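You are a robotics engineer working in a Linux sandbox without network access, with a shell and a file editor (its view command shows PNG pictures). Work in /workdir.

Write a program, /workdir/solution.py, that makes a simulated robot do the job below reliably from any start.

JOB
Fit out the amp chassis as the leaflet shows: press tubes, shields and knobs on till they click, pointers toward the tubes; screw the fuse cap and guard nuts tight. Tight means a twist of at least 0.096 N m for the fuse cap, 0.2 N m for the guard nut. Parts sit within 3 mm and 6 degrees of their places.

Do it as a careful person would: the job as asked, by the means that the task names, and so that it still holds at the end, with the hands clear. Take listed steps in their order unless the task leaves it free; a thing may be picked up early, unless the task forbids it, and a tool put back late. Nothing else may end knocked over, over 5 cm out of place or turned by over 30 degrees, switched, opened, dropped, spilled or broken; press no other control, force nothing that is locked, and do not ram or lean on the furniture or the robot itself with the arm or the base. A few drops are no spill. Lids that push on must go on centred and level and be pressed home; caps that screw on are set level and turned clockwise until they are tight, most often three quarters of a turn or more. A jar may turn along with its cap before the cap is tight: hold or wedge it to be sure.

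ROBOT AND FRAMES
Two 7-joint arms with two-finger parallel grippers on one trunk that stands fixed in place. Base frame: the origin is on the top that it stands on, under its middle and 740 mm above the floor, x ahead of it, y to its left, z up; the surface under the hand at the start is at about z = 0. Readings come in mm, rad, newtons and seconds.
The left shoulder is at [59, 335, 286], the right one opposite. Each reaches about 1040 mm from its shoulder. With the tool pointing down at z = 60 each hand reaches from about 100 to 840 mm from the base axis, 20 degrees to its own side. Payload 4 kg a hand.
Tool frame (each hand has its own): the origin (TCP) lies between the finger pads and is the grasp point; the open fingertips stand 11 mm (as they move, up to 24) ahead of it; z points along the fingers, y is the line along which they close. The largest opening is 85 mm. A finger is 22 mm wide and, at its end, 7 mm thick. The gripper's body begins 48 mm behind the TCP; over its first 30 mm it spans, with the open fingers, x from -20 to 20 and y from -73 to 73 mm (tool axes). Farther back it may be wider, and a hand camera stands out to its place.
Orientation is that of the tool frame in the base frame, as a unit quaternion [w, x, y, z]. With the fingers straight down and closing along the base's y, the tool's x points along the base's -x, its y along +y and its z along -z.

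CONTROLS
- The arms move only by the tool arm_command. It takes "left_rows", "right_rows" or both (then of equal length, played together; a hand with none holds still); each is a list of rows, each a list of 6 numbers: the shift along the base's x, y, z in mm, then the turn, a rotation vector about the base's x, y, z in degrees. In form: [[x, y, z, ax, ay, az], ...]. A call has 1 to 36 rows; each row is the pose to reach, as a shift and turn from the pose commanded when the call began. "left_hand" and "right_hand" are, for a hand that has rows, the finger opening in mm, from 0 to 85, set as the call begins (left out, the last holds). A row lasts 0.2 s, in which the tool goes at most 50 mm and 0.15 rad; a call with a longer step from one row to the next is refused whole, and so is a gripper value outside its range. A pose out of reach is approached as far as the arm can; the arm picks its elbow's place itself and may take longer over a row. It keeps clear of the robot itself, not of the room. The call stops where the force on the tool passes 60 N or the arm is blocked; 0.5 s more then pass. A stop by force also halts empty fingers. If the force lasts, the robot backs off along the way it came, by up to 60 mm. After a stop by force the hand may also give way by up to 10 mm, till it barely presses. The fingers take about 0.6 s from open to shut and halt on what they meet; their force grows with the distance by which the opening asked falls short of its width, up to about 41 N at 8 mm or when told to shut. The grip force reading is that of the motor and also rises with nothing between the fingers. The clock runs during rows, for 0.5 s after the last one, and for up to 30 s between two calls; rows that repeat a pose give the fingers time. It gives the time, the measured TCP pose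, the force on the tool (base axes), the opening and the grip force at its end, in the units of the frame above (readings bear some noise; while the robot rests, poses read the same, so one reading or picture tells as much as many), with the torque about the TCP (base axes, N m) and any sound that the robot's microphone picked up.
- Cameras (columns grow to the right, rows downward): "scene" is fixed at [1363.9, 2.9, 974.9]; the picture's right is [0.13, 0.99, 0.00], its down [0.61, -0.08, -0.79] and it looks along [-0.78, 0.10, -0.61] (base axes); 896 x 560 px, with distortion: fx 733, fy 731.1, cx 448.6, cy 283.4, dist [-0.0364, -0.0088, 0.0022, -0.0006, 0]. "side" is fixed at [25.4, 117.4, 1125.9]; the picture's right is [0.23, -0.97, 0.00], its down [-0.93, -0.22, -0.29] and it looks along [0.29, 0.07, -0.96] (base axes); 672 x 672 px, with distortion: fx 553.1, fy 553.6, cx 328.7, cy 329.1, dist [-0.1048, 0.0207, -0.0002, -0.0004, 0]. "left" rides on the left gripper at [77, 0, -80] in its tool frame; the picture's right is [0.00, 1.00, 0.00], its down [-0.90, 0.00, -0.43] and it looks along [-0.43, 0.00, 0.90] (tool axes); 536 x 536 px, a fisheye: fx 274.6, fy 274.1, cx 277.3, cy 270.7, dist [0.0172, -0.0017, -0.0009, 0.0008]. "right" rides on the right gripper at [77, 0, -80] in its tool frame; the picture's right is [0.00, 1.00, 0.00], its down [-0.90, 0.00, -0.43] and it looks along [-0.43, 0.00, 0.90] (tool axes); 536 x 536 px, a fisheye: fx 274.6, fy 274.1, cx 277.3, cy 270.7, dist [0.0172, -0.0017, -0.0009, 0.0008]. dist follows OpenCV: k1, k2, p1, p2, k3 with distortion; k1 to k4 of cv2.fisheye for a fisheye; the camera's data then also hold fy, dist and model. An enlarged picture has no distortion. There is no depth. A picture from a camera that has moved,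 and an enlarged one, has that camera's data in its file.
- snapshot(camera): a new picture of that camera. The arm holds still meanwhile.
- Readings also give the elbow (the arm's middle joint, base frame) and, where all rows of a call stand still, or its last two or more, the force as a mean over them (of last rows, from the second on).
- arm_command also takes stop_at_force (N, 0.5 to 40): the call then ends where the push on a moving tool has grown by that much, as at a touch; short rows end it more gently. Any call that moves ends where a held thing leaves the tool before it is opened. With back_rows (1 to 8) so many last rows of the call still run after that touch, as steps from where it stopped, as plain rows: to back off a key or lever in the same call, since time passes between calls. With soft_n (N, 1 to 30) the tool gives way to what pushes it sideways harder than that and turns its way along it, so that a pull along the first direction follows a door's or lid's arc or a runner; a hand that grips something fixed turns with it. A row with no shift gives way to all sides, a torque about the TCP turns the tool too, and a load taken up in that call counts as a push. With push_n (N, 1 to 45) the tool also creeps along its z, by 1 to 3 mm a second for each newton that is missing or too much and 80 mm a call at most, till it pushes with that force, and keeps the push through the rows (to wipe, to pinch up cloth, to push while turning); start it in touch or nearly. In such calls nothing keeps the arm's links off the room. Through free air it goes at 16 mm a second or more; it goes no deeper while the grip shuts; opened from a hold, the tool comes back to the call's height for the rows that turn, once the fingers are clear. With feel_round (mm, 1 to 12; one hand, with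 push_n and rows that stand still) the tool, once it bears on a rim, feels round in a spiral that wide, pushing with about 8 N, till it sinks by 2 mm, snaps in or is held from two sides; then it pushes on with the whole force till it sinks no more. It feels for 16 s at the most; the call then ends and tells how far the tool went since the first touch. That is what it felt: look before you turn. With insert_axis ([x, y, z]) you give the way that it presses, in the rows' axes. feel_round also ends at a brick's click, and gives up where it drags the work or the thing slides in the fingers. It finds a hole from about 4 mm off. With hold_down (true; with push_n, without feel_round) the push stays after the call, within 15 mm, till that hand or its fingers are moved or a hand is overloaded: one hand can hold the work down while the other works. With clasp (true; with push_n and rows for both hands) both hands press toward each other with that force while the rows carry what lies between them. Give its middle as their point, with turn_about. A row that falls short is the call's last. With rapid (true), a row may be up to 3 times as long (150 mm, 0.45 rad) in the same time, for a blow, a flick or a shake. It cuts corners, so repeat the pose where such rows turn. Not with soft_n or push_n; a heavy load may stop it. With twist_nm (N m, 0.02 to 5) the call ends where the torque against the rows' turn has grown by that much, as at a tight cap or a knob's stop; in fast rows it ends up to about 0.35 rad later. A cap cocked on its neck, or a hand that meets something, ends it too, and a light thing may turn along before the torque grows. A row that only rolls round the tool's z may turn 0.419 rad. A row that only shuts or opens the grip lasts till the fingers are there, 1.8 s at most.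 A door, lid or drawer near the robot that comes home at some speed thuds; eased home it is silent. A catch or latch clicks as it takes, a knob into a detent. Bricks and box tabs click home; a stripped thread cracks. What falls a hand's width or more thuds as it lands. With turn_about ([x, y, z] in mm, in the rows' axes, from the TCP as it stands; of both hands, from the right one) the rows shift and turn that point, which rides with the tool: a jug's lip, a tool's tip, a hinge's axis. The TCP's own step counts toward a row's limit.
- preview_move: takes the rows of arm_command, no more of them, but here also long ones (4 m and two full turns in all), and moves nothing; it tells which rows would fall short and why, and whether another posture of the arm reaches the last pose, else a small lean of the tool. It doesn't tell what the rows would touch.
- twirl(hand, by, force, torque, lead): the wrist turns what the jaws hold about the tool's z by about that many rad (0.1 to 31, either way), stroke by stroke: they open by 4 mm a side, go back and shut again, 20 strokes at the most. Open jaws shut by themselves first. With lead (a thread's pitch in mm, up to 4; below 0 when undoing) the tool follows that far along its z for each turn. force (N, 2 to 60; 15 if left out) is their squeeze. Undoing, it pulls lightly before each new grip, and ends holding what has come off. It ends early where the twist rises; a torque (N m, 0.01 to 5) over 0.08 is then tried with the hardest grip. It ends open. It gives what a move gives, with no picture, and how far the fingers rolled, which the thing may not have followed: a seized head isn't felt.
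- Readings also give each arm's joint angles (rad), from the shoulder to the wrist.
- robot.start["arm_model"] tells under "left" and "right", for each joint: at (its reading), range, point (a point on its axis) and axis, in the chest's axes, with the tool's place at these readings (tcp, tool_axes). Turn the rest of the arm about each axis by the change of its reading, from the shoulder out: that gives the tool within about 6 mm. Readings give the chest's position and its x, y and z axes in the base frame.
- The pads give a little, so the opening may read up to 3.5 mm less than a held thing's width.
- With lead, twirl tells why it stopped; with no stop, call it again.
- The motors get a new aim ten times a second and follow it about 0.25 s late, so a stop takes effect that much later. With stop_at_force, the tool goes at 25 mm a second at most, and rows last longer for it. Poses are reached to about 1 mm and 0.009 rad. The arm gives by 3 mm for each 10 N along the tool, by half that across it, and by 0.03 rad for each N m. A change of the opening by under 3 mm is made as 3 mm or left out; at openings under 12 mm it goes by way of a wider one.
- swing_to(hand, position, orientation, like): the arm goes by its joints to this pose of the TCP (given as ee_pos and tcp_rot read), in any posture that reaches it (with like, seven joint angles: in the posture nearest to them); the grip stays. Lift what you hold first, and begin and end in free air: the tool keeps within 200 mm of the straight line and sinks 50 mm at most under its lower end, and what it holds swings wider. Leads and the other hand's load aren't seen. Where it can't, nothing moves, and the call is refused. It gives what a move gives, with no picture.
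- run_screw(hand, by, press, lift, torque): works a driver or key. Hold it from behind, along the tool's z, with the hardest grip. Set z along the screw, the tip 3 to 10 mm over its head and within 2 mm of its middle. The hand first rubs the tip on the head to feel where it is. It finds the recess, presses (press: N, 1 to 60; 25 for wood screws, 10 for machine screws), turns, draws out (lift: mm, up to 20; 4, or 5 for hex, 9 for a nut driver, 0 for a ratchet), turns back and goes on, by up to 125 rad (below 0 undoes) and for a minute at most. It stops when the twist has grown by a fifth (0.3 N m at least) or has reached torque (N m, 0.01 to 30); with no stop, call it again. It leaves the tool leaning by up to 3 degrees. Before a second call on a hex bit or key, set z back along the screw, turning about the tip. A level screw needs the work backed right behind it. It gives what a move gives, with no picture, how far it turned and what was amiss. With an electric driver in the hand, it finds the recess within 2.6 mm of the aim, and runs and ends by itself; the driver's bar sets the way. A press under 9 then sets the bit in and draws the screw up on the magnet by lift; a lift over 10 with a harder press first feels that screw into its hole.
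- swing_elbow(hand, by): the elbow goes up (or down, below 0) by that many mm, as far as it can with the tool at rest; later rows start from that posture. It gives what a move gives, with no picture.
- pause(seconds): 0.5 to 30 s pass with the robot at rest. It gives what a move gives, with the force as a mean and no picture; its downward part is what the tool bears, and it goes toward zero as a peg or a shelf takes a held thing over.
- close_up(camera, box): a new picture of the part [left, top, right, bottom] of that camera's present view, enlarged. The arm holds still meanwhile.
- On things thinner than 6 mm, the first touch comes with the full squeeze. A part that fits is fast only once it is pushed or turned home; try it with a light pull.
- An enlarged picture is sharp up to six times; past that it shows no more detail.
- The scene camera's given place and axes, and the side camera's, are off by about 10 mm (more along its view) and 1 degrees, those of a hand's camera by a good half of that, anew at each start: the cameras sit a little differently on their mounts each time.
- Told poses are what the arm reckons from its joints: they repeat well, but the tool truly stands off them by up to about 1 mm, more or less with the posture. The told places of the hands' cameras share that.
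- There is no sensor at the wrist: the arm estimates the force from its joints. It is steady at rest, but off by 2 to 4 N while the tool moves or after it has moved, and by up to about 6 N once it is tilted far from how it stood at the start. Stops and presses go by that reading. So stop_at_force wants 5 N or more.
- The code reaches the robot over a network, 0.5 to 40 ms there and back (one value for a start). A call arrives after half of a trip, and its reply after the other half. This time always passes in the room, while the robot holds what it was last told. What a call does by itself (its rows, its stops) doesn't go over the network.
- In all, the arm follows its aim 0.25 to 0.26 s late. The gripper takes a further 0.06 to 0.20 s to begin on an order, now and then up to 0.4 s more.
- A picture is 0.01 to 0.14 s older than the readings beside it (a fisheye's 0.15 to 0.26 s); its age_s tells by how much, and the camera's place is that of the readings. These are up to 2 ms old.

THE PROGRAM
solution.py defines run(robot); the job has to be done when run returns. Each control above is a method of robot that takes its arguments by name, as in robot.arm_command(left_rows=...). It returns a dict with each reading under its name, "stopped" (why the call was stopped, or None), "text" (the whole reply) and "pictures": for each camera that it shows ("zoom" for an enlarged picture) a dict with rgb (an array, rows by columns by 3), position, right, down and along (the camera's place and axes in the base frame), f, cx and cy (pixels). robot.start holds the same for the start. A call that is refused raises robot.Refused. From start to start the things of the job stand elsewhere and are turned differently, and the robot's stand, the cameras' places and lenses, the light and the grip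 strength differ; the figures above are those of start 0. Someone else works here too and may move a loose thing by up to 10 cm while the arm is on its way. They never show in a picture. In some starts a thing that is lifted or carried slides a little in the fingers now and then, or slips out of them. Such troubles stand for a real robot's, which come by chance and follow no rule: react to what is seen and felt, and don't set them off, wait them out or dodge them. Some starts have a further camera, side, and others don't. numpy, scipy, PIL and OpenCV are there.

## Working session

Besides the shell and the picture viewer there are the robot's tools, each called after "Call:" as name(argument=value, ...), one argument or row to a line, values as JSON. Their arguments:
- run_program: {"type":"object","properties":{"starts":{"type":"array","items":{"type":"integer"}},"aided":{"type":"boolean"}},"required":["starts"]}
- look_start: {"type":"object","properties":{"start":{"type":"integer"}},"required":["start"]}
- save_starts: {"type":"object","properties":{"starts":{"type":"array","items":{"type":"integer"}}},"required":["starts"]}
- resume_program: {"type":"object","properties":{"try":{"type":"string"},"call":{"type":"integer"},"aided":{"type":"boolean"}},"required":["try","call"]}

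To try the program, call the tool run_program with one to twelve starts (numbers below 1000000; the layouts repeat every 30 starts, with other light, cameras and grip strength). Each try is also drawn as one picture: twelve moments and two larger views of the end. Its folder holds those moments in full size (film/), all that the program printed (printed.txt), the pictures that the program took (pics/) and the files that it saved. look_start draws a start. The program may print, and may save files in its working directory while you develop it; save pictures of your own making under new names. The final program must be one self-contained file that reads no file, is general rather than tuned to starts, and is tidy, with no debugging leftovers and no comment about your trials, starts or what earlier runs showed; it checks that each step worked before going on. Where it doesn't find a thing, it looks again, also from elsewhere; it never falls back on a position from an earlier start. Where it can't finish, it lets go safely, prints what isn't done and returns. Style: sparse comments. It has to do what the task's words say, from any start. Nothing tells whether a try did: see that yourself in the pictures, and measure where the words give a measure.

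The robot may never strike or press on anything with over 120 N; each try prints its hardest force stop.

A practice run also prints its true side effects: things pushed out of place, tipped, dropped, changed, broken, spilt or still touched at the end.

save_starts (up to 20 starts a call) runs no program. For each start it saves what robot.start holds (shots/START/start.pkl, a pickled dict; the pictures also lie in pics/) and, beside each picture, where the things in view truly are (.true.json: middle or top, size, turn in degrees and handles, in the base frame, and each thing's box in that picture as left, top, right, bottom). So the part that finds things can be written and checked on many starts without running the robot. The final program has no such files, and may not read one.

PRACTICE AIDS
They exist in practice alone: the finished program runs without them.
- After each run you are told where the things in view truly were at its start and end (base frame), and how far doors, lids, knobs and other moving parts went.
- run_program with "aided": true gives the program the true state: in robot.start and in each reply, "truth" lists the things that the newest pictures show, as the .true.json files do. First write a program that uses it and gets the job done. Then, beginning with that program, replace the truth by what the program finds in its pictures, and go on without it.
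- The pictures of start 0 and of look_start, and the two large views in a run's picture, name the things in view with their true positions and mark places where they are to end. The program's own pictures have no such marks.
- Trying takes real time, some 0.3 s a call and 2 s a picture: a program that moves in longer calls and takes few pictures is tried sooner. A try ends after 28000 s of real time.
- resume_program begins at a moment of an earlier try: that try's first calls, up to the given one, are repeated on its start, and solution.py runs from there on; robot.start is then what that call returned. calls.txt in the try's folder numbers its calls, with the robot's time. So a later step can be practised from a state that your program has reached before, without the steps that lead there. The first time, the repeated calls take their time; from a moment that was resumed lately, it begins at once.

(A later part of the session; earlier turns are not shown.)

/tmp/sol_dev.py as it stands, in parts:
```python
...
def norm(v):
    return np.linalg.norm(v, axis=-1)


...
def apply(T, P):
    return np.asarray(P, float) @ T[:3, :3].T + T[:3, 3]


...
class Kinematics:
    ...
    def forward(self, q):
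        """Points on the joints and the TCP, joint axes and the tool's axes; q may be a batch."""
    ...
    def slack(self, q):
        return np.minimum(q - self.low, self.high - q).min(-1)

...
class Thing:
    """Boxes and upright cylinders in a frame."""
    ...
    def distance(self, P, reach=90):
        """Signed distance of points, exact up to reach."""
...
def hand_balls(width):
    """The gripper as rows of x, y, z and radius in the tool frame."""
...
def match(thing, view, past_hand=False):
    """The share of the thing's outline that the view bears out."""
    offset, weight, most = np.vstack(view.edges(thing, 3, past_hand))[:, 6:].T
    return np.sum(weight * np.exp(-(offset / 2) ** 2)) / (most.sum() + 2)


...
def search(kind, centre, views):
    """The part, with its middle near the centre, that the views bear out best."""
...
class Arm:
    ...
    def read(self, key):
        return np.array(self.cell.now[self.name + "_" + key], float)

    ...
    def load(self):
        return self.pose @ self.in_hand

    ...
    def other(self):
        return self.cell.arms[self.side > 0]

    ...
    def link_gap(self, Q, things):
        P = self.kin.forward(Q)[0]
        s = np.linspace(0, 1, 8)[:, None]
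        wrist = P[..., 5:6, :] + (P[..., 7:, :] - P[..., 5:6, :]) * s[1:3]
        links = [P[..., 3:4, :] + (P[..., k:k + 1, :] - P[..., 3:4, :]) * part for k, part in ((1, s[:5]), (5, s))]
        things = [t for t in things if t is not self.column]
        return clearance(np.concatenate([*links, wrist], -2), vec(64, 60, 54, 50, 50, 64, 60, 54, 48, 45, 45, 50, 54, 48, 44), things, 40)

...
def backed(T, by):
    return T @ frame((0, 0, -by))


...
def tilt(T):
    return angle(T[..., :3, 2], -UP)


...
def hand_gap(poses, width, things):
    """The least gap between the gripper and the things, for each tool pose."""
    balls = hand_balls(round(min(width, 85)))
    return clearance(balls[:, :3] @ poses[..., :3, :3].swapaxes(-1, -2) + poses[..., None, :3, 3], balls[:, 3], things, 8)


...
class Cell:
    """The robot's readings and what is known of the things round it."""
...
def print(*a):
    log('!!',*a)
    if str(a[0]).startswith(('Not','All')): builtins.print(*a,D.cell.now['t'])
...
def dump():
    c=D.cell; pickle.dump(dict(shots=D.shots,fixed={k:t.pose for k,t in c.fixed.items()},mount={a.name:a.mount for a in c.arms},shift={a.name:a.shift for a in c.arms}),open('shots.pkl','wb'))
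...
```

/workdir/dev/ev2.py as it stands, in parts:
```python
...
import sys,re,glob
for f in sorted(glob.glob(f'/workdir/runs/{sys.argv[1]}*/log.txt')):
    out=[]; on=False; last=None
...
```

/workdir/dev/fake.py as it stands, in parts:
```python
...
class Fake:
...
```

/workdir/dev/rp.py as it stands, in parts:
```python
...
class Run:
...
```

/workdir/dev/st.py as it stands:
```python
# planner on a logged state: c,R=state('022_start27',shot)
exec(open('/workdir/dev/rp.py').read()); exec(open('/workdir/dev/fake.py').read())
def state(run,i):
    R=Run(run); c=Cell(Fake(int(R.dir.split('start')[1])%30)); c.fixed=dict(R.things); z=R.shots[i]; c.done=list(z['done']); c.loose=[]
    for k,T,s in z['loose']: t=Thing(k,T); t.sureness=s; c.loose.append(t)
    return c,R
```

View /workdir/view/a.png

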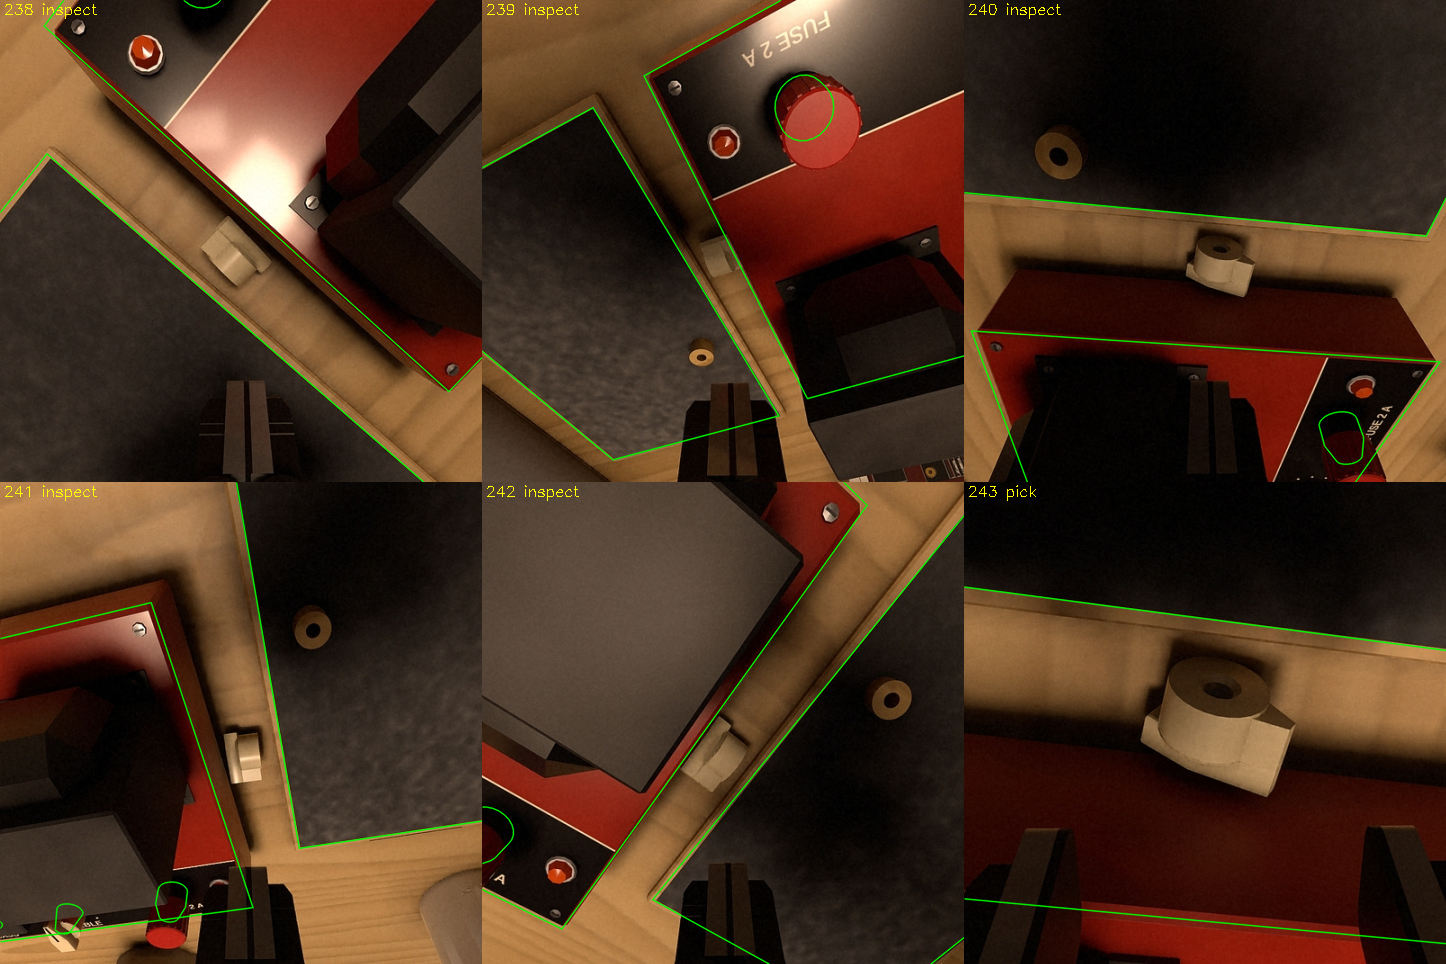

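```bash
cd /workdir/dev; cat > pk2.py <<'E'
# all logged picks: gaps to candidates vs outcome
exec(open('/workdir/dev/st.py').read())
import re
rows=[]
for d in sorted(glob.glob('/workdir/runs/02[1-5]_*')):
    try: R=Run(d.split('/')[-1])
    except Exception: continue
    L=open(d+'/log.txt').read().split('\n'); by=collections.defaultdict(list)
    for l in L:
        m=re.match(r'(\d+) ',l)
        if m: by[int(m[1])].append(l)
    for i,z in enumerate(R.shots):
        if z['tag']!='pick': continue
        a=HANDS.index(z['hand']); T,w,q=z['arms'][a]; T=backed(T,-60)
        nxt=[l for c in range(z['call']+1,z['call']+4) for l in by[c] if 'arm_c' in l and ' pick [' in l]
        short=None; stop=False
        for l in nxt[1:3]:
            v=np.array(re.search(r' d \[([^\]]*)\]',l)[1].split(),float); short=norm(v); stop='stopped' in l
            if not stop: break
        if short is None: continue
        rows.append(dict(run=d.split('/')[-1],call=z['call'],T=T,w=w,q=q,a=a,short=short,stop=stop,ch=R.fixed['chassis'],kind=None))
pickle.dump(rows,open('/tmp/picks.pkl','wb')); print(len(rows))
E
python3 pk2.py; cat > /tmp/a.py <<'E'
exec(open('/workdir/dev/st.py').read())
rows=pickle.load(open('/tmp/picks.pkl','rb')); c=Cell(Fake(0))
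print('--- transformer/choke full boxes')
for r in rows:
    full=Thing('x',r['ch'],[box(-2,91,-198,-116,DECK,129)]); ck=Thing('x',r['ch'],[box(-44,5,-97,-39,DECK,105)]); old=Thing('chassis',r['ch'])
    g=[hand_gap(r['T'][None],r['w'],[t])[0] for t in (full,ck,old)]
    if min(g[:2])<4: print(r['run'],r['call'],r['T'][:3,3],f"t{tilt(r['T']):.0f} w{r['w']:.0f}",np.array(g),f"short {r['short']:.1f}",r['stop'])
print('--- column')
out=[]
for r in rows:
    B=hand_balls(round(min(r['w'],85))); P=apply(r['T'],B[:,:3])
    for nm,t in (('L',c.arms[0].column),('R',c.arms[1].column),('trunk',c.fixed['trunk'])):
        d=t.distance(P,60)-B[:,3]; k=d.argmin()
        if d[k]<22: out.append((d[k],nm,r['run'],r['call'],r['a'],B[k],P[k],round(r['short'],1),r['stop']))
for o in sorted(out,key=lambda o:o[0]): print(f'{o[0]:.1f}',*o[1:])
E
python3 /tmp/a.py
```

```text
1092
--- transformer/choke full boxes
022_start19 831 [ 345.  -304.3   49.8] t0 w20 [3.6 8.  4. ] short 0.2 False
023_start300 383 [421.5 -22.1  85.1] t0 w39 [2.7 8.  7.3] short 0.3 False
023_start300 1060 [ 311.4 -159.6   30.5] t15 w37 [-3.3  8.   3.6] short 0.1 False
023_start301 432 [ 500.7 -291.1   29. ] t25 w39 [-2.3  8.   8. ] short 0.3 False
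023_start302 444 [ 345.2 -203.8   50.4] t0 w20 [3.4 8.  3.6] short 1.1 False
023_start302 1114 [192.6  24.6  92.4] t0 w17 [8.  3.4 8. ] short 0.4 False
023_start303 165 [ 479.5 -164.8   28.2] t10 w39 [-1.9  8.   4.8] short 0.7 False
023_start303 563 [ 395.7 -305.6   50.7] t0 w20 [1.7 8.  8. ] short 0.2 False
023_start303 621 [ 314.3 -240.7   94.5] t2 w20 [-4.4  8.   6. ] short 3.0 False
023_start303 652 [ 314.5 -241.9   93.6] t0 w20 [-2.5  8.   6.7] short 0.5 False
023_start303 963 [ 291.  -214.8   92.5] t0 w25 [-7.   8.   2.6] short 17.7 True
023_start303 995 [ 291.9 -214.7   93. ] t0 w25 [-8.   8.   1.8] short 18.2 True
023_start304 274 [ 453.6 -386.1   31.9] t0 w40 [-12.7   8.    3.1] short 16.8 True
023_start304 298 [ 453.3 -386.5   31.6] t0 w40 [-13.    8.    2.9] short 17.1 True
023_start304 329 [ 453.2 -385.8   32.1] t0 w40 [-12.5   8.    2.7] short 17.0 True
023_start306 189 [ 479.2 -269.1   31.1] t15 w40 [-0.5  8.   5.7] short 0.5 False
023_start306 379 [ 429.7 -270.2   84.3] t15 w39 [-1.8  8.   5.4] short 0.9 False
023_start307 502 [ 394.2 -255.5   50.4] t0 w20 [2.1 8.  8. ] short 0.5 False
023_start48 176 [ 350.4 -163.4   26.3] t12 w31 [0.6 8.  1.6] short 0.8 False
023_start48 1111 [ 224.6 -123.4   87.3] t15 w46 [3.3 8.  3.3] short 0.9 False
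023_start48 1573 [ 364.8 -159.3   32.6] t6 w37 [-7.9  8.   0.8] short 12.1 True
023_start48 1647 [ 373.1 -159.6   29.7] t9 w37 [-6.4  8.   7.5] short 12.2 True
023_start48 1694 [ 373.3 -160.8   33.4] t7 w37 [-5.9  8.   5.3] short 10.7 True
023_start48 1729 [ 372.5 -159.2   32.6] t10 w37 [-3.3  8.   7.9] short 8.4 True
024_start400 395 [ 449.8 -274.    27.6] t11 w40 [-1.1  8.   4.7] short 0.4 False
024_start400 492 [ 310.2 -373.1   32.8] t0 w46 [-3.9  8.   8. ] short 0.2 False
024_start402 272 [ 268.7 -155.8   34.5] t0 w46 [-4.5  8.   8. ] short 0.4 False
024_start402 387 [313.6 -73.3  80.6] t0 w47 [-0.   8.   4.8] short 0.4 False
024_start402 598 [467.8 -95.   25.2] t0 w45 [-9.3  8.   5.1] short 22.6 True
024_start402 638 [464.4 -94.9  24.8] t0 w45 [-9.7  8.   4.3] short 23.9 True
024_start403 122 [ 390.8 -331.2   47.1] t0 w25 [3.9 8.  8. ] short 0.2 False
024_start403 770 [ 455.3 -201.6   27.9] t8 w40 [-1.   8.   4.3] short 0.6 False
024_start403 1037 [ 228.1 -246.8   89.3] t12 w20 [3.8 8.  8. ] short 0.7 False
024_start403 1080 [ 220.  -230.7   83.3] t26 w12 [-4.   8.   0.2] short 9.5 True
024_start404 139 [ 299.6 -194.5   81.6] t30 w38 [1.8 1.5 1.8] short 0.4 False
024_start404 240 [ 322.8 -262.5   84.1] t15 w46 [-6.9  8.   3.7] short 16.0 True
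024_start404 272 [ 323.6 -261.2   83.4] t15 w46 [-7.3  8.   3.1] short 15.2 True
024_start404 305 [ 322.4 -261.9   87. ] t15 w46 [-5.8  8.   4.4] short 8.4 True
024_start404 375 [ 322.4 -262.    83.2] t15 w46 [-5.4  8.   4.5] short 8.8 True
024_start404 439 [ 323.2 -263.    83.7] t15 w46 [-5.2  8.   3.5] short 12.0 True
024_start404 564 [ 322.8 -262.3   82.8] t15 w46 [-6.1  8.   3.8] short 14.3 True
024_start404 596 [ 323.4 -262.2   86.5] t15 w46 [-6.2  8.   3.3] short 16.7 True
024_start404 631 [ 323.8 -261.9   83.2] t15 w46 [-5.8  8.   3. ] short 19.3 True
024_start404 700 [ 324.8 -271.7   84.1] t0 w46 [-4.   8.   2.4] short 3.8 True
024_start404 729 [ 325.  -272.4   81.3] t0 w46 [-3.8  8.   2.2] short 2.6 True
024_start404 758 [ 325.2 -272.4   81.7] t0 w46 [-3.9  8.   2.1] short 9.3 True
024_start404 824 [ 325.2 -271.8   81.4] t0 w38 [-5.6  8.   3.2] short 12.4 True
024_start404 1099 [ 535.3 -305.8   27.4] t30 w20 [3. 8. 8.] short 0.7 False
024_start404 1119 [ 340.7 -308.7   26.2] t8 w46 [-1.7  8.   3.7] short 6.1 True
024_start404 1180 [ 340.8 -308.1   25.9] t8 w46 [-2.4  8.   2.7] short 17.1 True
024_start404 1274 [ 341.5 -311.7   27.4] t24 w46 [-1.3  8.   5.5] short 6.2 True
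024_start404 1309 [ 340.5 -305.6   25.9] t8 w38 [-4.5  8.   1.4] short 17.3 True
024_start404 1374 [ 341.5 -311.3   26.4] t24 w46 [-2.2  8.   4.9] short 6.4 True
024_start404 1405 [ 340.2 -308.2   25.7] t8 w46 [-2.2  8.   3.3] short 16.8 True
024_start404 1436 [ 340.4 -308.6   25.6] t8 w46 [-2.2  8.   3. ] short 16.8 True
024_start406 243 [292.2 -78.8  93. ] t0 w25 [-2.7  8.   6.7] short 0.6 False
024_start406 402 [308.1 -82.1  81.5] t0 w37 [2.7 8.  4.4] short 0.2 False
024_start406 543 [ 335.  -116.6   32.3] t19 w40 [3.8 8.  1.4] short 0.8 False
024_start409 455 [ 363.4 -130.8   81.6] t0 w39 [-0.2  8.   4.7] short 0.4 False
024_start409 520 [ 343.4 -305.4   50.4] t0 w20 [3.9 8.  4.5] short 0.5 False
024_start78 115 [ 260.2 -163.2   28.6] t16 w38 [-3.3  8.   4.7] short 0.6 False
024_start78 148 [ 259.5 -162.8   32.2] t1 w37 [-3.9  8.   2.7] short 15.6 True
024_start78 183 [ 260.3 -166.6   28.3] t16 w37 [-5.5  8.   5.3] short 0.5 False
025_start600 1071 [ 340.6 -190.    46.9] t0 w25 [2.3 8.  2.3] short 0.3 False
025_start603 997 [244.6 -53.8  84.6] t1 w37 [8.  3.8 7.2] short 0.2 False
025_start604 400 [ 382.3 -220.3   89.3] t12 w39 [ 8.  -2.1  4.9] short 0.7 False
025_start605 847 [ 354.8 -244.5   46.7] t0 w25 [3.1 8.  8. ] short 0.4 False
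025_start618 1061 [ 258.5 -163.3   28.2] t8 w46 [-1.5  8.   5.7] short 14.9 True
025_start618 1095 [ 262.2 -165.7   27.9] t16 w46 [0.8 8.  2.6] short 5.3 True
025_start618 1140 [ 261.7 -162.5   26.7] t8 w38 [-2.1  8.   1.2] short 17.3 True
025_start618 1222 [ 275.7 -164.4   28.4] t8 w45 [-6.2  8.   2.8] short 13.5 True
025_start618 1262 [ 276.4 -163.1   28.6] t8 w45 [-7.2  8.   1.7] short 13.7 True
025_start618 1302 [ 275.8 -163.9   28.6] t8 w45 [-6.9  8.   2.6] short 13.7 True
--- column
0.8 trunk 023_start304 1130 1 [  58.  -28. -155.   22.] [ 66.8   6.6 146.8] 0.4 False
1.3 trunk 023_start303 1245 0 [  8.  -52.8 -50.    9. ] [ 42.2 -50.1  77.6] 0.5 False
1.5 L 022_start24 577 0 [ 11.  -42.   16.8   0. ] [ 90.2 371.6  16.2] 0.5 False
2.2 R 022_start21 945 1 [  8.  -43.  -24.1   9. ] [ 120.9 -324.2   50.4] 6.2 False
2.5 L 025_start602 710 0 [  8.   62.  -32.4   9. ] [121.5 331.5  48.4] 28.2 False
2.7 L 025_start602 682 0 [  8.   62.  -32.4   9. ] [121.4 335.7  51.2] 22.4 False
3.0 L 025_start602 660 0 [  8.   62.  -32.4   9. ] [121.8 335.9  50.6] 21.9 False
3.5 R 022_start21 967 1 [  8.  -43.  -24.1   9. ] [ 122.3 -325.3   49. ] 1.8 False
3.8 L 025_start602 957 0 [  8.   58.  -29.9   9. ] [122.7 328.3  46.1] 30.1 False
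3.9 L 025_start602 1015 0 [  8.   58.  -29.9   9. ] [122.9 328.5  46.3] 30.6 False
3.9 L 025_start602 986 0 [  8.   58.  -29.9   9. ] [122.9 328.4  46.1] 29.0 False
3.9 L 025_start602 899 0 [  8.   58.  -29.9   9. ] [122.9 329.8  45.7] 27.2 False
4.1 L 025_start602 810 0 [  8.   58.  -29.9   9. ] [123.1 328.8  46.9] 26.9 False
4.1 L 025_start602 928 0 [  8.   58.  -29.9   9. ] [123.1 328.6  46.1] 28.7 False
4.1 L 025_start602 870 0 [  8.   58.  -29.9   9. ] [123.1 329.   45.7] 27.2 False
4.1 L 025_start602 842 0 [  8.   58.  -29.9   9. ] [123.1 327.8  46.1] 30.1 False
4.2 L 025_start602 781 0 [  8.   58.  -29.9   9. ] [123.2 329.1  46. ] 27.5 False
5.1 trunk 023_start302 1321 1 [-11.  -23.   21.8   0. ] [30.9 44.1 18.3] 0.6 False
5.7 trunk 024_start87 589 0 [  58.  -28. -155.   22.] [ 72.6 -42.5 131.2] 0.5 False
6.4 trunk 023_start307 1528 1 [ 80.   0. -94.  22.] [ 73.4   3.1 125.5] 0.6 False
7.4 trunk 025_start608 554 1 [  8.  -57.3 -72.1   9. ] [53.3 54.1 86.7] 0.5 False
11.2 trunk 021_start17 750 0 [ -8.   58.4 -74.6   9. ] [ 55.5 -57.3  83.2] 0.7 False
13.1 trunk 022_start20 901 1 [ 80.   0. -94.  22.] [ 80.1   9.8 132.6] 0.8 False
14.0 trunk 024_start404 536 0 [ -8.  -58.5 -74.9   9. ] [ 67.9 -39.1  78.2] 0.3 False
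15.3 L 022_start29 749 1 [-11.  -46.   14.2   0. ] [124.8 337.7  17.7] 1.0 False
15.4 L 025_start610 699 0 [ 80.   0. -94.  22.] [147.4 327.  148.7] 0.9 False
15.6 R 023_start301 1740 0 [ -8.  -58.5 -74.9   9. ] [ 122.9 -289.9  104.6] 0.6 False
15.9 trunk 023_start307 1831 0 [ -8.   58.5 -74.9   9. ] [ 64.1  55.9 103.9] 0.9 False
16.9 trunk 024_start403 151 0 [  8.   58.5 -74.9   9. ] [ 29.4 -67.6 100.9] 0.2 False
17.4 R 025_start610 995 0 [  58.  -28. -155.   22.] [  92.9 -234.2  193.9] 0.2 False
17.5 trunk 023_start304 1506 1 [ -8.  -58.5 -74.9   9. ] [76.6 11.4 93.3] 0.8 False
18.0 L 022_start19 567 1 [ -8.  -57.2 -71.8   9. ] [ 84.3 256.9  86. ] 0.4 False
18.0 trunk 022_start20 677 0 [   0.    0. -140.   42.] [102.8 103.1 149.9] 0.4 False
18.0 L 022_start41 590 1 [   0.    0. -140.   42.] [180.9 290.3 141.2] 0.6 False
18.0 R 023_start304 1427 0 [   0.    0. -140.   42.] [ 156.1 -208.6  170.2] 0.3 False
18.0 R 023_start305 964 0 [   0.    0. -140.   42.] [ 174.8 -233.   179.2] 0.7 False
18.0 R 023_start307 1413 0 [   0.    0. -140.   42.] [ 168.5 -211.1  167.8] 0.1 False
18.0 L 023_start307 1727 1 [   0.    0. -200.   42.] [175.6 209.1 224. ] 0.7 False
18.0 R 023_start48 1151 0 [   0.    0. -140.   42.] [ 177.1 -231.5  186.9] 0.6 False
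18.0 R 024_start400 318 0 [   0.    0. -140.   42.] [ 169.5 -253.8  147.7] 0.4 False
18.0 trunk 024_start406 263 0 [   0.    0. -140.   42.] [ 95.8 -86.6 178.4] 0.3 False
18.0 R 024_start78 302 0 [   0.    0. -140.   42.] [ 178.1 -233.3  187.4] 0.3 False
18.0 R 024_start78 652 0 [   0.    0. -140.   42.] [ 131.5 -208.5  164.6] 0.4 False
18.0 R 025_start605 892 0 [   0.    0. -140.   42.] [ 177.  -230.4  178.7] 0.3 False
18.0 R 025_start618 927 0 [   0.    0. -140.   42.] [ 179.5 -233.1  187.5] 0.3 False
18.4 L 021_start17 688 1 [   0.    0. -200.   42.] [182.4 245.8 212.2] 0.7 False
18.5 L 022_start23 657 0 [  8.   46.5 -25.    9. ] [112.  387.4  49.3] 0.8 False
20.7 trunk 023_start307 1667 0 [  8.  -58.5 -74.9   9. ] [ 74.7 -39.6 103.9] 0.9 False
21.1 R 024_start87 858 0 [  58.  -28. -155.   22.] [ 103.8 -234.9  181.4] 0.6 False
21.2 R 023_start302 1183 0 [ -8.  -47.  -25.2   9. ] [  89.  -255.4   58.8] 0.6 False
```

```bash
cd /workdir/dev
cat > /tmp/a.py <<'E'
exec(open('/workdir/dev/st.py').read())
import re
c=Cell(Fake(0)); out=[]
for d in sorted(glob.glob('/workdir/runs/02[1-5]_*')):
    try: R=Run(d.split('/')[-1])
    except Exception: continue
    by=collections.defaultdict(list)
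    for l in open(d+'/log.txt').read().split('\n'):
        m=re.match(r'(\d+) ',l)
        if m: by[int(m[1])].append(l)
    for i,z in enumerate(R.shots):
        if z['tag']!='let_go': continue
        a=HANDS.index(z['hand']); T,w,q=z['arms'][a]; arm=c.arms[a]; c.now[arm.name+'_width']=w
        l=[l for l in by[z['call']-1] if 'arm_c' in l]
        if not l: continue
        v=np.array(re.search(r' d \[([^\]]*)\]',l[0])[1].split(),float)
        th=[c.fixed['trunk'],arm.other.column,*arm.other.aside]
        gl=[float(arm.link_gap(q[None],[t])[0]) for t in th]; B=hand_balls(round(min(w,85))); P=apply(T,B[:,:3]); gh=[float((t.distance(P,80)-B[:,3]).min()) for t in [c.fixed['trunk'],arm.other.column,arm.column]]
        Pk=arm.kin.forward(q)[0]
        if norm(v)>2.2 or min(gl)<22: out.append((min(gl),d.split('/')[-1],z['call'],arm.name[0],f't{tilt(T):.0f}',v,np.array(gl).round(0),np.array(gh).round(0),Pk[5].round(0),Pk[3].round(0),'pop'*('pop' in l[0]),'stop'*('stopped' in l[0]),round(float(arm.kin.slack(q)),2),round(float(norm(Pk[5]-arm.kin.shoulder)))))
for o in sorted(out,key=lambda o:o[0]): print(*o[1:])
E
python3 /tmp/a.py; grep -l "heard.*pop" ../runs/02*/log.txt; grep -h "heard.*pop" ../runs/02[1-5]*/log.txt | cut -c1-170
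```

```text
025_start603 179 l t53 [ 0.2  0.  -0.1] [40. 25. 40. 40. 40.  9.] [138.  67. 296.] [ 170. -247.  352.] [120.  -0. 540.]   0.47 591
025_start604 715 l t60 [-0.4 -0.1 -0.2] [10. 40. 40. 40. 40. 40.] [ 47.  71. 336.] [ -25. -135.  284.] [105.  -4. 538.]   0.54 473
025_start610 643 l t60 [-0.3  0.3 -0.2] [11. 40. 40. 40. 40. 40.] [ 22. 123. 273.] [ -18. -123.  278.] [110.  -3. 538.]   0.48 460
025_start603 611 r t60 [-0.5 -0.6 -0.1] [11. 40. 40. 40. 40. 40.] [ 38.  98. 301.] [-27. 146. 281.] [100.   8. 533.]   0.46 484
022_start23 644 r t61 [-2.5 -1.5 -4.2] [11. 40. 40. 40. 40. 40.] [ 38.  77. 324.] [-16. 130. 276.] [103.   4. 538.]   0.56 467
025_start610 578 r t60 [-0.2  0.5  0.4] [40. 27. 36. 40. 40. 11.] [ 45.  80. 293.] [ 17. 194. 284.] [126.  14. 519.]   0.35 525
025_start606 760 l t60 [-0.1  0.2 -0. ] [12. 40. 40. 40. 40. 40.] [ 26. 125. 271.] [ -14. -123.  284.] [113.   1. 543.]   0.48 459
022_start20 637 l t60 [ 0.3 -0.   0.2] [12. 40. 40. 40. 40. 40.] [ 38.  82. 320.] [  -7. -112.  281.] [118.   4. 545.]   0.58 447
022_start19 709 l t60 [0.4 0.3 0.1] [12. 40. 40. 40. 40. 40.] [ 13. 123. 246.] [ -33. -152.  278.] [100. -13. 526.]   0.37 491
022_start19 585 r t60 [-0.3  0.2 -0.1] [13. 40. 40. 40. 40. 40.] [ 38.  82. 314.] [-67. 164. 285.] [107.  25. 507.]   0.29 510
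022_start29 677 l t60 [-0.5  0.3 -0.5] [13. 40. 40. 40. 40. 40.] [ 22. 123. 272.] [ -16. -123.  280.] [117.  -2. 538.]   0.47 459
022_start28 775 r t60 [-0.2  0.4  0.3] [13. 40. 40. 40. 40. 40.] [ 38. 131. 271.] [-11. 119. 277.] [117.   1. 539.]   0.49 454
025_start606 794 l t38 [-0.4 -0.2 -0.5] [14. 40. 40. 40. 40. 40.] [ 44. 226. 176.] [ 68.  24. 390.] [ 78. 163. 672.]   0.32 323
025_start601 693 r t52 [-0.5 -0.2  0.6] [14. 40. 40. 40. 40. 40.] [ 38. 137. 257.] [ 16. 105. 324.] [141. -36. 576.]   0.59 439
022_start22 516 l t60 [-0.5 -0.1  0.2] [15. 40. 40. 40. 40. 40.] [ 58.  64. 351.] [ -21. -149.  285.] [104.  -6. 536.]   0.55 486
025_start608 198 l t60 [-1.8  0.6  0.1] [40. 31. 40. 40. 40. 15.] [116.  85. 248.] [ 144. -210.  308.] [114.  -1. 541.]   0.5 546
022_start19 766 r t60 [-1.8 -5.7 -3.5] [15. 40. 40. 40. 40. 40.] [ 38.  85. 307.] [-65. 161. 280.] [109.  26. 504.] pop  0.28 507
025_start606 650 r t60 [ 1.  -0.5  0.3] [15. 40. 40. 40. 40. 40.] [ 18. 134. 262.] [-17. 110. 285.] [166.   5. 518.]   0.3 447
022_start29 563 r t60 [ 1.5 -1.6  0.6] [17. 40. 40. 40. 40. 40.] [ 17. 135. 261.] [-17. 111. 285.] [166.   5. 517.]   0.3 448
025_start610 687 r t60 [ 0.7 -0.2 -0.4] [17. 40. 40. 40. 40. 40.] [ 16. 135. 260.] [-15. 111. 280.] [169.   7. 512.]   0.3 448
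022_start28 173 r t60 [ 0.5 -0.8  0.1] [18. 40. 40. 40. 40. 40.] [ 63. 118. 279.] [ 63. 126. 302.] [ 82. -26. 576.]   0.76 457
025_start608 875 l t52 [-0.5  0.3  0.1] [18. 40. 40. 40. 40. 40.] [ 51.  71. 341.] [ -55. -140.  320.] [150.  -8. 520.]   0.37 485
025_start601 744 r t60 [-2.8 -5.5 -4.3] [18. 40. 40. 40. 40. 40.] [ 39.  79. 314.] [-19. 168. 277.] [101.  15. 524.] pop  0.45 505
025_start601 560 r t60 [ 2.  -0.1  0.6] [19. 40. 40. 40. 40. 40.] [ 19. 133. 262.] [-16. 114. 284.] [165.   5. 517.]   0.3 450
022_start29 718 r t61 [-0.7 -0.5  0.1] [19. 40. 40. 40. 40. 40.] [ 38. 137. 262.] [-20. 114. 273.] [163.  13. 507.]   0.29 451
022_start26 200 l t60 [-1.   0.   0.5] [40. 35. 40. 40. 40. 19.] [121.  85. 248.] [ 146. -206.  314.] [129.   6. 546.]   0.48 543
025_start618 606 r t59 [-0.  -0.1 -0.3] [19. 40. 40. 40. 40. 37.] [ 60.  51. 350.] [-66. 199. 288.] [101.  33. 495.]   0.27 544
022_start24 650 l t38 [-0.8  0.1  0. ] [19. 40. 40. 40. 40. 40.] [ 87. 316.  69.] [175.  29. 406.] [ -9. 120. 644.]   0.4 344
022_start23 584 l t60 [-0.1 -0.2 -0.3] [19. 40. 40. 40. 40. 39.] [ 50. 130. 213.] [  71. -159.  294.] [ 83.  10. 558.]   0.57 489
022_start41 671 r t60 [ 0.2 -0.3  0.2] [40. 36. 40. 40. 40. 20.] [ 40.  92. 282.] [ 29. 181. 285.] [136.   8. 525.]   0.38 512
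022_start23 526 r t60 [ 0.7  0.1 -0. ] [20. 40. 40. 40. 40. 40.] [ 47.  71. 333.] [-10. 146. 282.] [109.   4. 536.]   0.54 481
025_start602 546 r t60 [-0.5  0.3  0.4] [20. 40. 40. 40. 40. 40.] [ 71.  48. 378.] [-79. 176. 283.] [113.  35. 488.]   0.29 525
025_start618 638 r t60 [-0.9  0.4  0.4] [20. 40. 40. 40. 40. 40.] [ 71.  50. 376.] [-80. 175. 283.] [114.  35. 488.]   0.28 524
022_start22 620 l t60 [-0.8 -0.5  0.7] [20. 40. 40. 40. 40. 40.] [ 58.  63. 350.] [ -17. -151.  268.] [105. -14. 524.]   0.55 487
022_start21 607 r t60 [-0.1 -0.7 -0.2] [20. 40. 40. 40. 40. 40.] [ 38.  84. 311.] [-17. 164. 284.] [105.  10. 530.]   0.45 500
025_start604 659 l t60 [-0.1  0.1 -0.3] [20. 40. 40. 40. 40. 40.] [ 38.  83. 312.] [ -17. -162.  285.] [106.  -9. 531.]   0.45 498
022_start21 533 r t60 [-0.1 -0.7  0.4] [40. 37. 40. 40. 40. 21.] [ 38.  91. 282.] [ 16. 184. 286.] [127.  10. 524.]   0.37 516
022_start28 117 l t62 [ 0.2 -0.1 -0. ] [33. 37. 40. 40. 40. 21.] [ 87.  94. 273.] [  96. -182.  294.] [ 97.   3. 549.]   0.6 513
025_start609 475 l t60 [-1.3  0.1 -0.8] [21. 40. 40. 40. 40. 40.] [ 38.  83. 312.] [ -14. -162.  295.] [108.  -4. 538.]   0.45 497
025_start608 1027 l t5 [0.1 0.  0.2] [40. 36. 40. 40. 40. 21.] [ 74.  38. 388.] [  94. -194.  401.] [182.  51. 577.]   0.5 537
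../runs/020_start200/log.txt
../runs/020_start202/log.txt
../runs/020_start204/log.txt
../runs/020_start205/log.txt
../runs/020_start208/log.txt
../runs/020_start215/log.txt
../runs/020_start218/log.txt
../runs/022_start19/log.txt
../runs/025_start601/log.txt
../runs/025_start603/log.txt
../runs/025_start606/log.txt
765 1922    arm_c r let_go let_go [192.4  86.4 124.3] d [-1.8 -5.7 -3.5] F [ 1.6 -2.  -0.7] Mz0.16 w40.4 heard: pop  
743 1762    arm_c r let_go let_go [240.9  94.2 123.3] d [-2.8 -5.5 -4.3] F [-1.2 -0.7 -1.3] Mz0.20 w40.3 heard: pop  
1001 2408    arm_c l install pick [245.4 -53.7 156. ] d [0.2 0.3 0.8] F [ 1.4  0.8 -1.3] Mz0.05 w22.9 heard: pop | [248.4 -53.7 139.6] t0.4 
1117 2620    arm_c l install pick [ 224.9 -156.6  157.9] d [-0.  -0.3  0.7] F [-2.2 -1.  -0.9] Mz-0.21 w23.3 heard: pop | [ 227.6 -157.7  142.2] t3.4 
```

```bash
cd /workdir/dev; mkdir -p v14 && cp p?_*.py patch.py v14/; python3 dry.py $(seq 0 2 29) > /tmp/dry_old_a.txt 2>&1 & 
cd /workdir/dev; python3 dry.py $(seq 1 2 29) > /tmp/dry_old_b.txt 2>&1; wait; sort -n /tmp/dry_old_?.txt | cut -c1-260
```

```text
0 robot 1074 cpu 26 PUSH power tube 56; PUT power tube t93>90 s90 w33; PUT preamp tube t91>90 s90 w21; PUSH preamp tube 108; PUT preamp tube t89>90 s90 w21
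1 robot 1229 cpu 33 PUSH preamp tube 53; PUT preamp tube t91>90 s90 w21; PUSH preamp tube 81; PUT preamp tube t89>90 s90 w21; PUT fuse cap t90>0 s98 w24; PUT knob t0>0 s15 w32
2 robot 1317 cpu 34 PUSH preamp tube 56; PUT preamp tube t91>90 s90 w21; PUT preamp tube t89>90 s90 w21; PUT shield t90>90 s90 w62; PUT fuse cap t89>90 s105 w24; PUSH knob 36; PUT knob t0>0 s15 w32
3 robot 1219 cpu 26 PUT preamp tube t89>90 s110 w21; PUSH preamp tube 108; PUT preamp tube t91>90 s90 w21; PUSH preamp tube 56; PUT preamp tube t91>90 s90 w21
4 robot 1135 cpu 42 PUSH preamp tube 56; PUT preamp tube t91>90 s90 w21; PUT knob t0>0 s38 w32; PUT knob t0>0 s0 w11; PUT knob t0>0 s15 w23
5 robot 1042 cpu 20 PUT preamp tube t114>90 s110 w21; PUT preamp tube t89>90 s90 w21; PUT shield t90>90 s90 w62
6 robot 1235 cpu 31 PUSH power tube 18; PUSH preamp tube 111; PUT preamp tube t89>90 s110 w21; PUSH preamp tube 143; PUT preamp tube t91>90 s90 w21; PUT shield t90>90 s90 w32; PUT knob t0>0 s45 w32
7 robot 994 cpu 22 PUSH preamp tube 81; PUT preamp tube t90>90 s90 w21; PUT shield t90>90 s110 w32
8 robot 1342 cpu 35 PUT power tube t93>90 s110 w33; PUSH preamp tube 36; PUT preamp tube t90>90 s75 w21; PUT preamp tube t90>90 s90 w59; PUT shield t90>90 s110 w32 x2; PUT fuse cap t89>90 s105 w24; PUT knob t0>0 s15 w32
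9 robot 1238 cpu 44 PUT preamp tube t91>90 s90 w21; PUT shield t90>90 s90 w32; PUT knob t0>0 s0 w11 x2; PUT knob t0>0 s15 w23
10 robot 1161 cpu 31 PUT guard nut t44>0 s45 w25; PUT preamp tube t90>90 s90 w21; PUSH preamp tube 56; PUT preamp tube t90>90 s90 w21; PUT shield t90>90 s90 w62; PUSH knob 78; PUT knob t0>0 s0 w32
11 robot 1238 cpu 37 PUT preamp tube t113>90 s110 w21; PUT shield t90>90 s90 w32; PUSH! preamp tube 146; PUSH preamp tube 81; PUT preamp tube t90>90 s90 w21; PUT shield t90>90 s90 w32
12 robot 1225 cpu 33 ROLL! preamp tube 30; PUSH preamp tube 186; PUT preamp tube t90>90 s90 w21; PUT shield t90>90 s90 w32; PUT shield t90>90 s90 w62; PUT fuse cap t90>90 s106 w24; PUT fuse cap t90>0 s90 w24
13 robot 1471 cpu 34 PUT power tube t94>90 s90 w30; PUT preamp tube t83>90 s110 w21; PUSH preamp tube 108; PUT shield t90>0 s60 w32; PUT shield t90>90 s90 w32; PUT knob t0>0 s15 w32; PUSH knob 18; PUT knob t0>0 s30 w32
14 robot 1071 cpu 22 PUT power tube t93>90 s90 w30; PUSH preamp tube 21; PUT shield t90>90 s90 w32
15 robot 1372 cpu 32 PUT power tube t93>90 s90 w30; PUT rectifier t90>90 s90 w38; PUT preamp tube t89>90 s90 w21; PUT preamp tube t91>90 s90 w59 x2; PUT shield t90>90 s135 w32
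16 robot 1171 cpu 33 PUT guard nut t36>0 s60 w25; PUSH preamp tube 146; PUT preamp tube t90>90 s90 w21; PUSH preamp tube 143; PUT preamp tube t89>90 s60 w21; PUT preamp tube t91>90 s90 w21; PUSH knob 21
17 robot 1133 cpu 31 PUT guard nut t90>0 s82 w25; PUSH preamp tube 111; PUT preamp tube t91>90 s90 w21; PUT shield t90>0 s60 w32; PUT shield t90>90 s110 w32; PUT knob t0>0 s15 w32
18 robot 1444 cpu 39 PUSH preamp tube 56; PUSH preamp tube 108; PUT preamp tube t90>90 s75 w21; PUSH preamp tube 186; PUT preamp tube t90>90 s90 w21; PUT shield t90>90 s90 w62; PUT shield t104>0 s52 w32; PUT knob t90>125 s90 w21; PUT knob t125>0 s109 w33
19 robot 1497 cpu 37 PUT power tube t94>90 s75 w30; PUT guard nut t34>0 s60 w25; PUSH preamp tube 146; PUT preamp tube t91>90 s90 w21; PUSH preamp tube 143; PUT shield t90>90 s90 w32; PUT shield t90>90 s90 w62; PUT knob t0>0 s15 w32
20 robot 1322 cpu 45 PUT rectifier t87>90 s90 w38; PUSH power tube 81; PUT power tube t93>90 s90 w33; PUT shield t90>90 s90 w32; PUT shield t90>0 s60 w32; PUT knob t0>0 s0 w11; PUT knob t0>0 s15 w23; PUT knob t23>0 s0 w11
21 robot 1376 cpu 36 PUT power tube t93>90 s90 w30; PUSH guard nut 143; PUT guard nut t40>0 s38 w25; PUT preamp tube t91>90 s90 w59; PUSH preamp tube 111; PUT fuse cap t90>0 s98 w24; PUSH knob 18; PUT knob t0>0 s45 w32
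22 robot 1188 cpu 36 PUT power tube t94>90 s90 w33; PUSH preamp tube 56; PUT preamp tube t90>90 s90 w21; PUSH preamp tube 108; PUT preamp tube t91>90 s90 w21; PUT shield t90>0 s60 w32; PUT fuse cap t90>0 s75 w24; PUT knob t0>0 s0 w11; PUT knob t0>0 s52 w32
23 robot 1034 cpu 25 PUSH preamp tube 146; PUT preamp tube t90>90 s90 w21; PUT shield t90>90 s110 w32; PUT fuse cap t90>0 s75 w24
24 robot 1277 cpu 28 PUSH preamp tube 111; PUT shield t90>90 s90 w62; PUT knob t0>0 s15 w32; PUSH knob 33; PUT knob t24>0 s15 w23
25 robot 972 cpu 20 PUT shield t101>90 s110 w32
26 robot 1019 cpu 20 PUT preamp tube t89>90 s90 w21; PUSH preamp tube 81; PUT preamp tube t91>90 s90 w21
27 robot 1300 cpu 32 PUSH preamp tube 56; PUT preamp tube t90>90 s90 w21; PUT preamp tube t91>90 s90 w21; PUSH preamp tube 111; PUT preamp tube t90>90 s90 w21; PUT shield t90>90 s90 w32; PUT fuse cap t90>0 s75 w24; PUSH knob 36; PUT knob t0>0 s38 w32
28 robot 944 cpu 20 PUT shield t90>90 s90 w32; PUT knob t0>0 s15 w32
29 robot 1246 cpu 38 PUSH guard nut 143; PUT guard nut t41>0 s38 w25; PUSH preamp tube 146; PUT preamp tube t91>90 s90 w21; PUSH preamp tube 143; PUT preamp tube t89>90 s90 w21; PUT shield t90>90 s90 w62; PUT knob t0>0 s45 w32
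```

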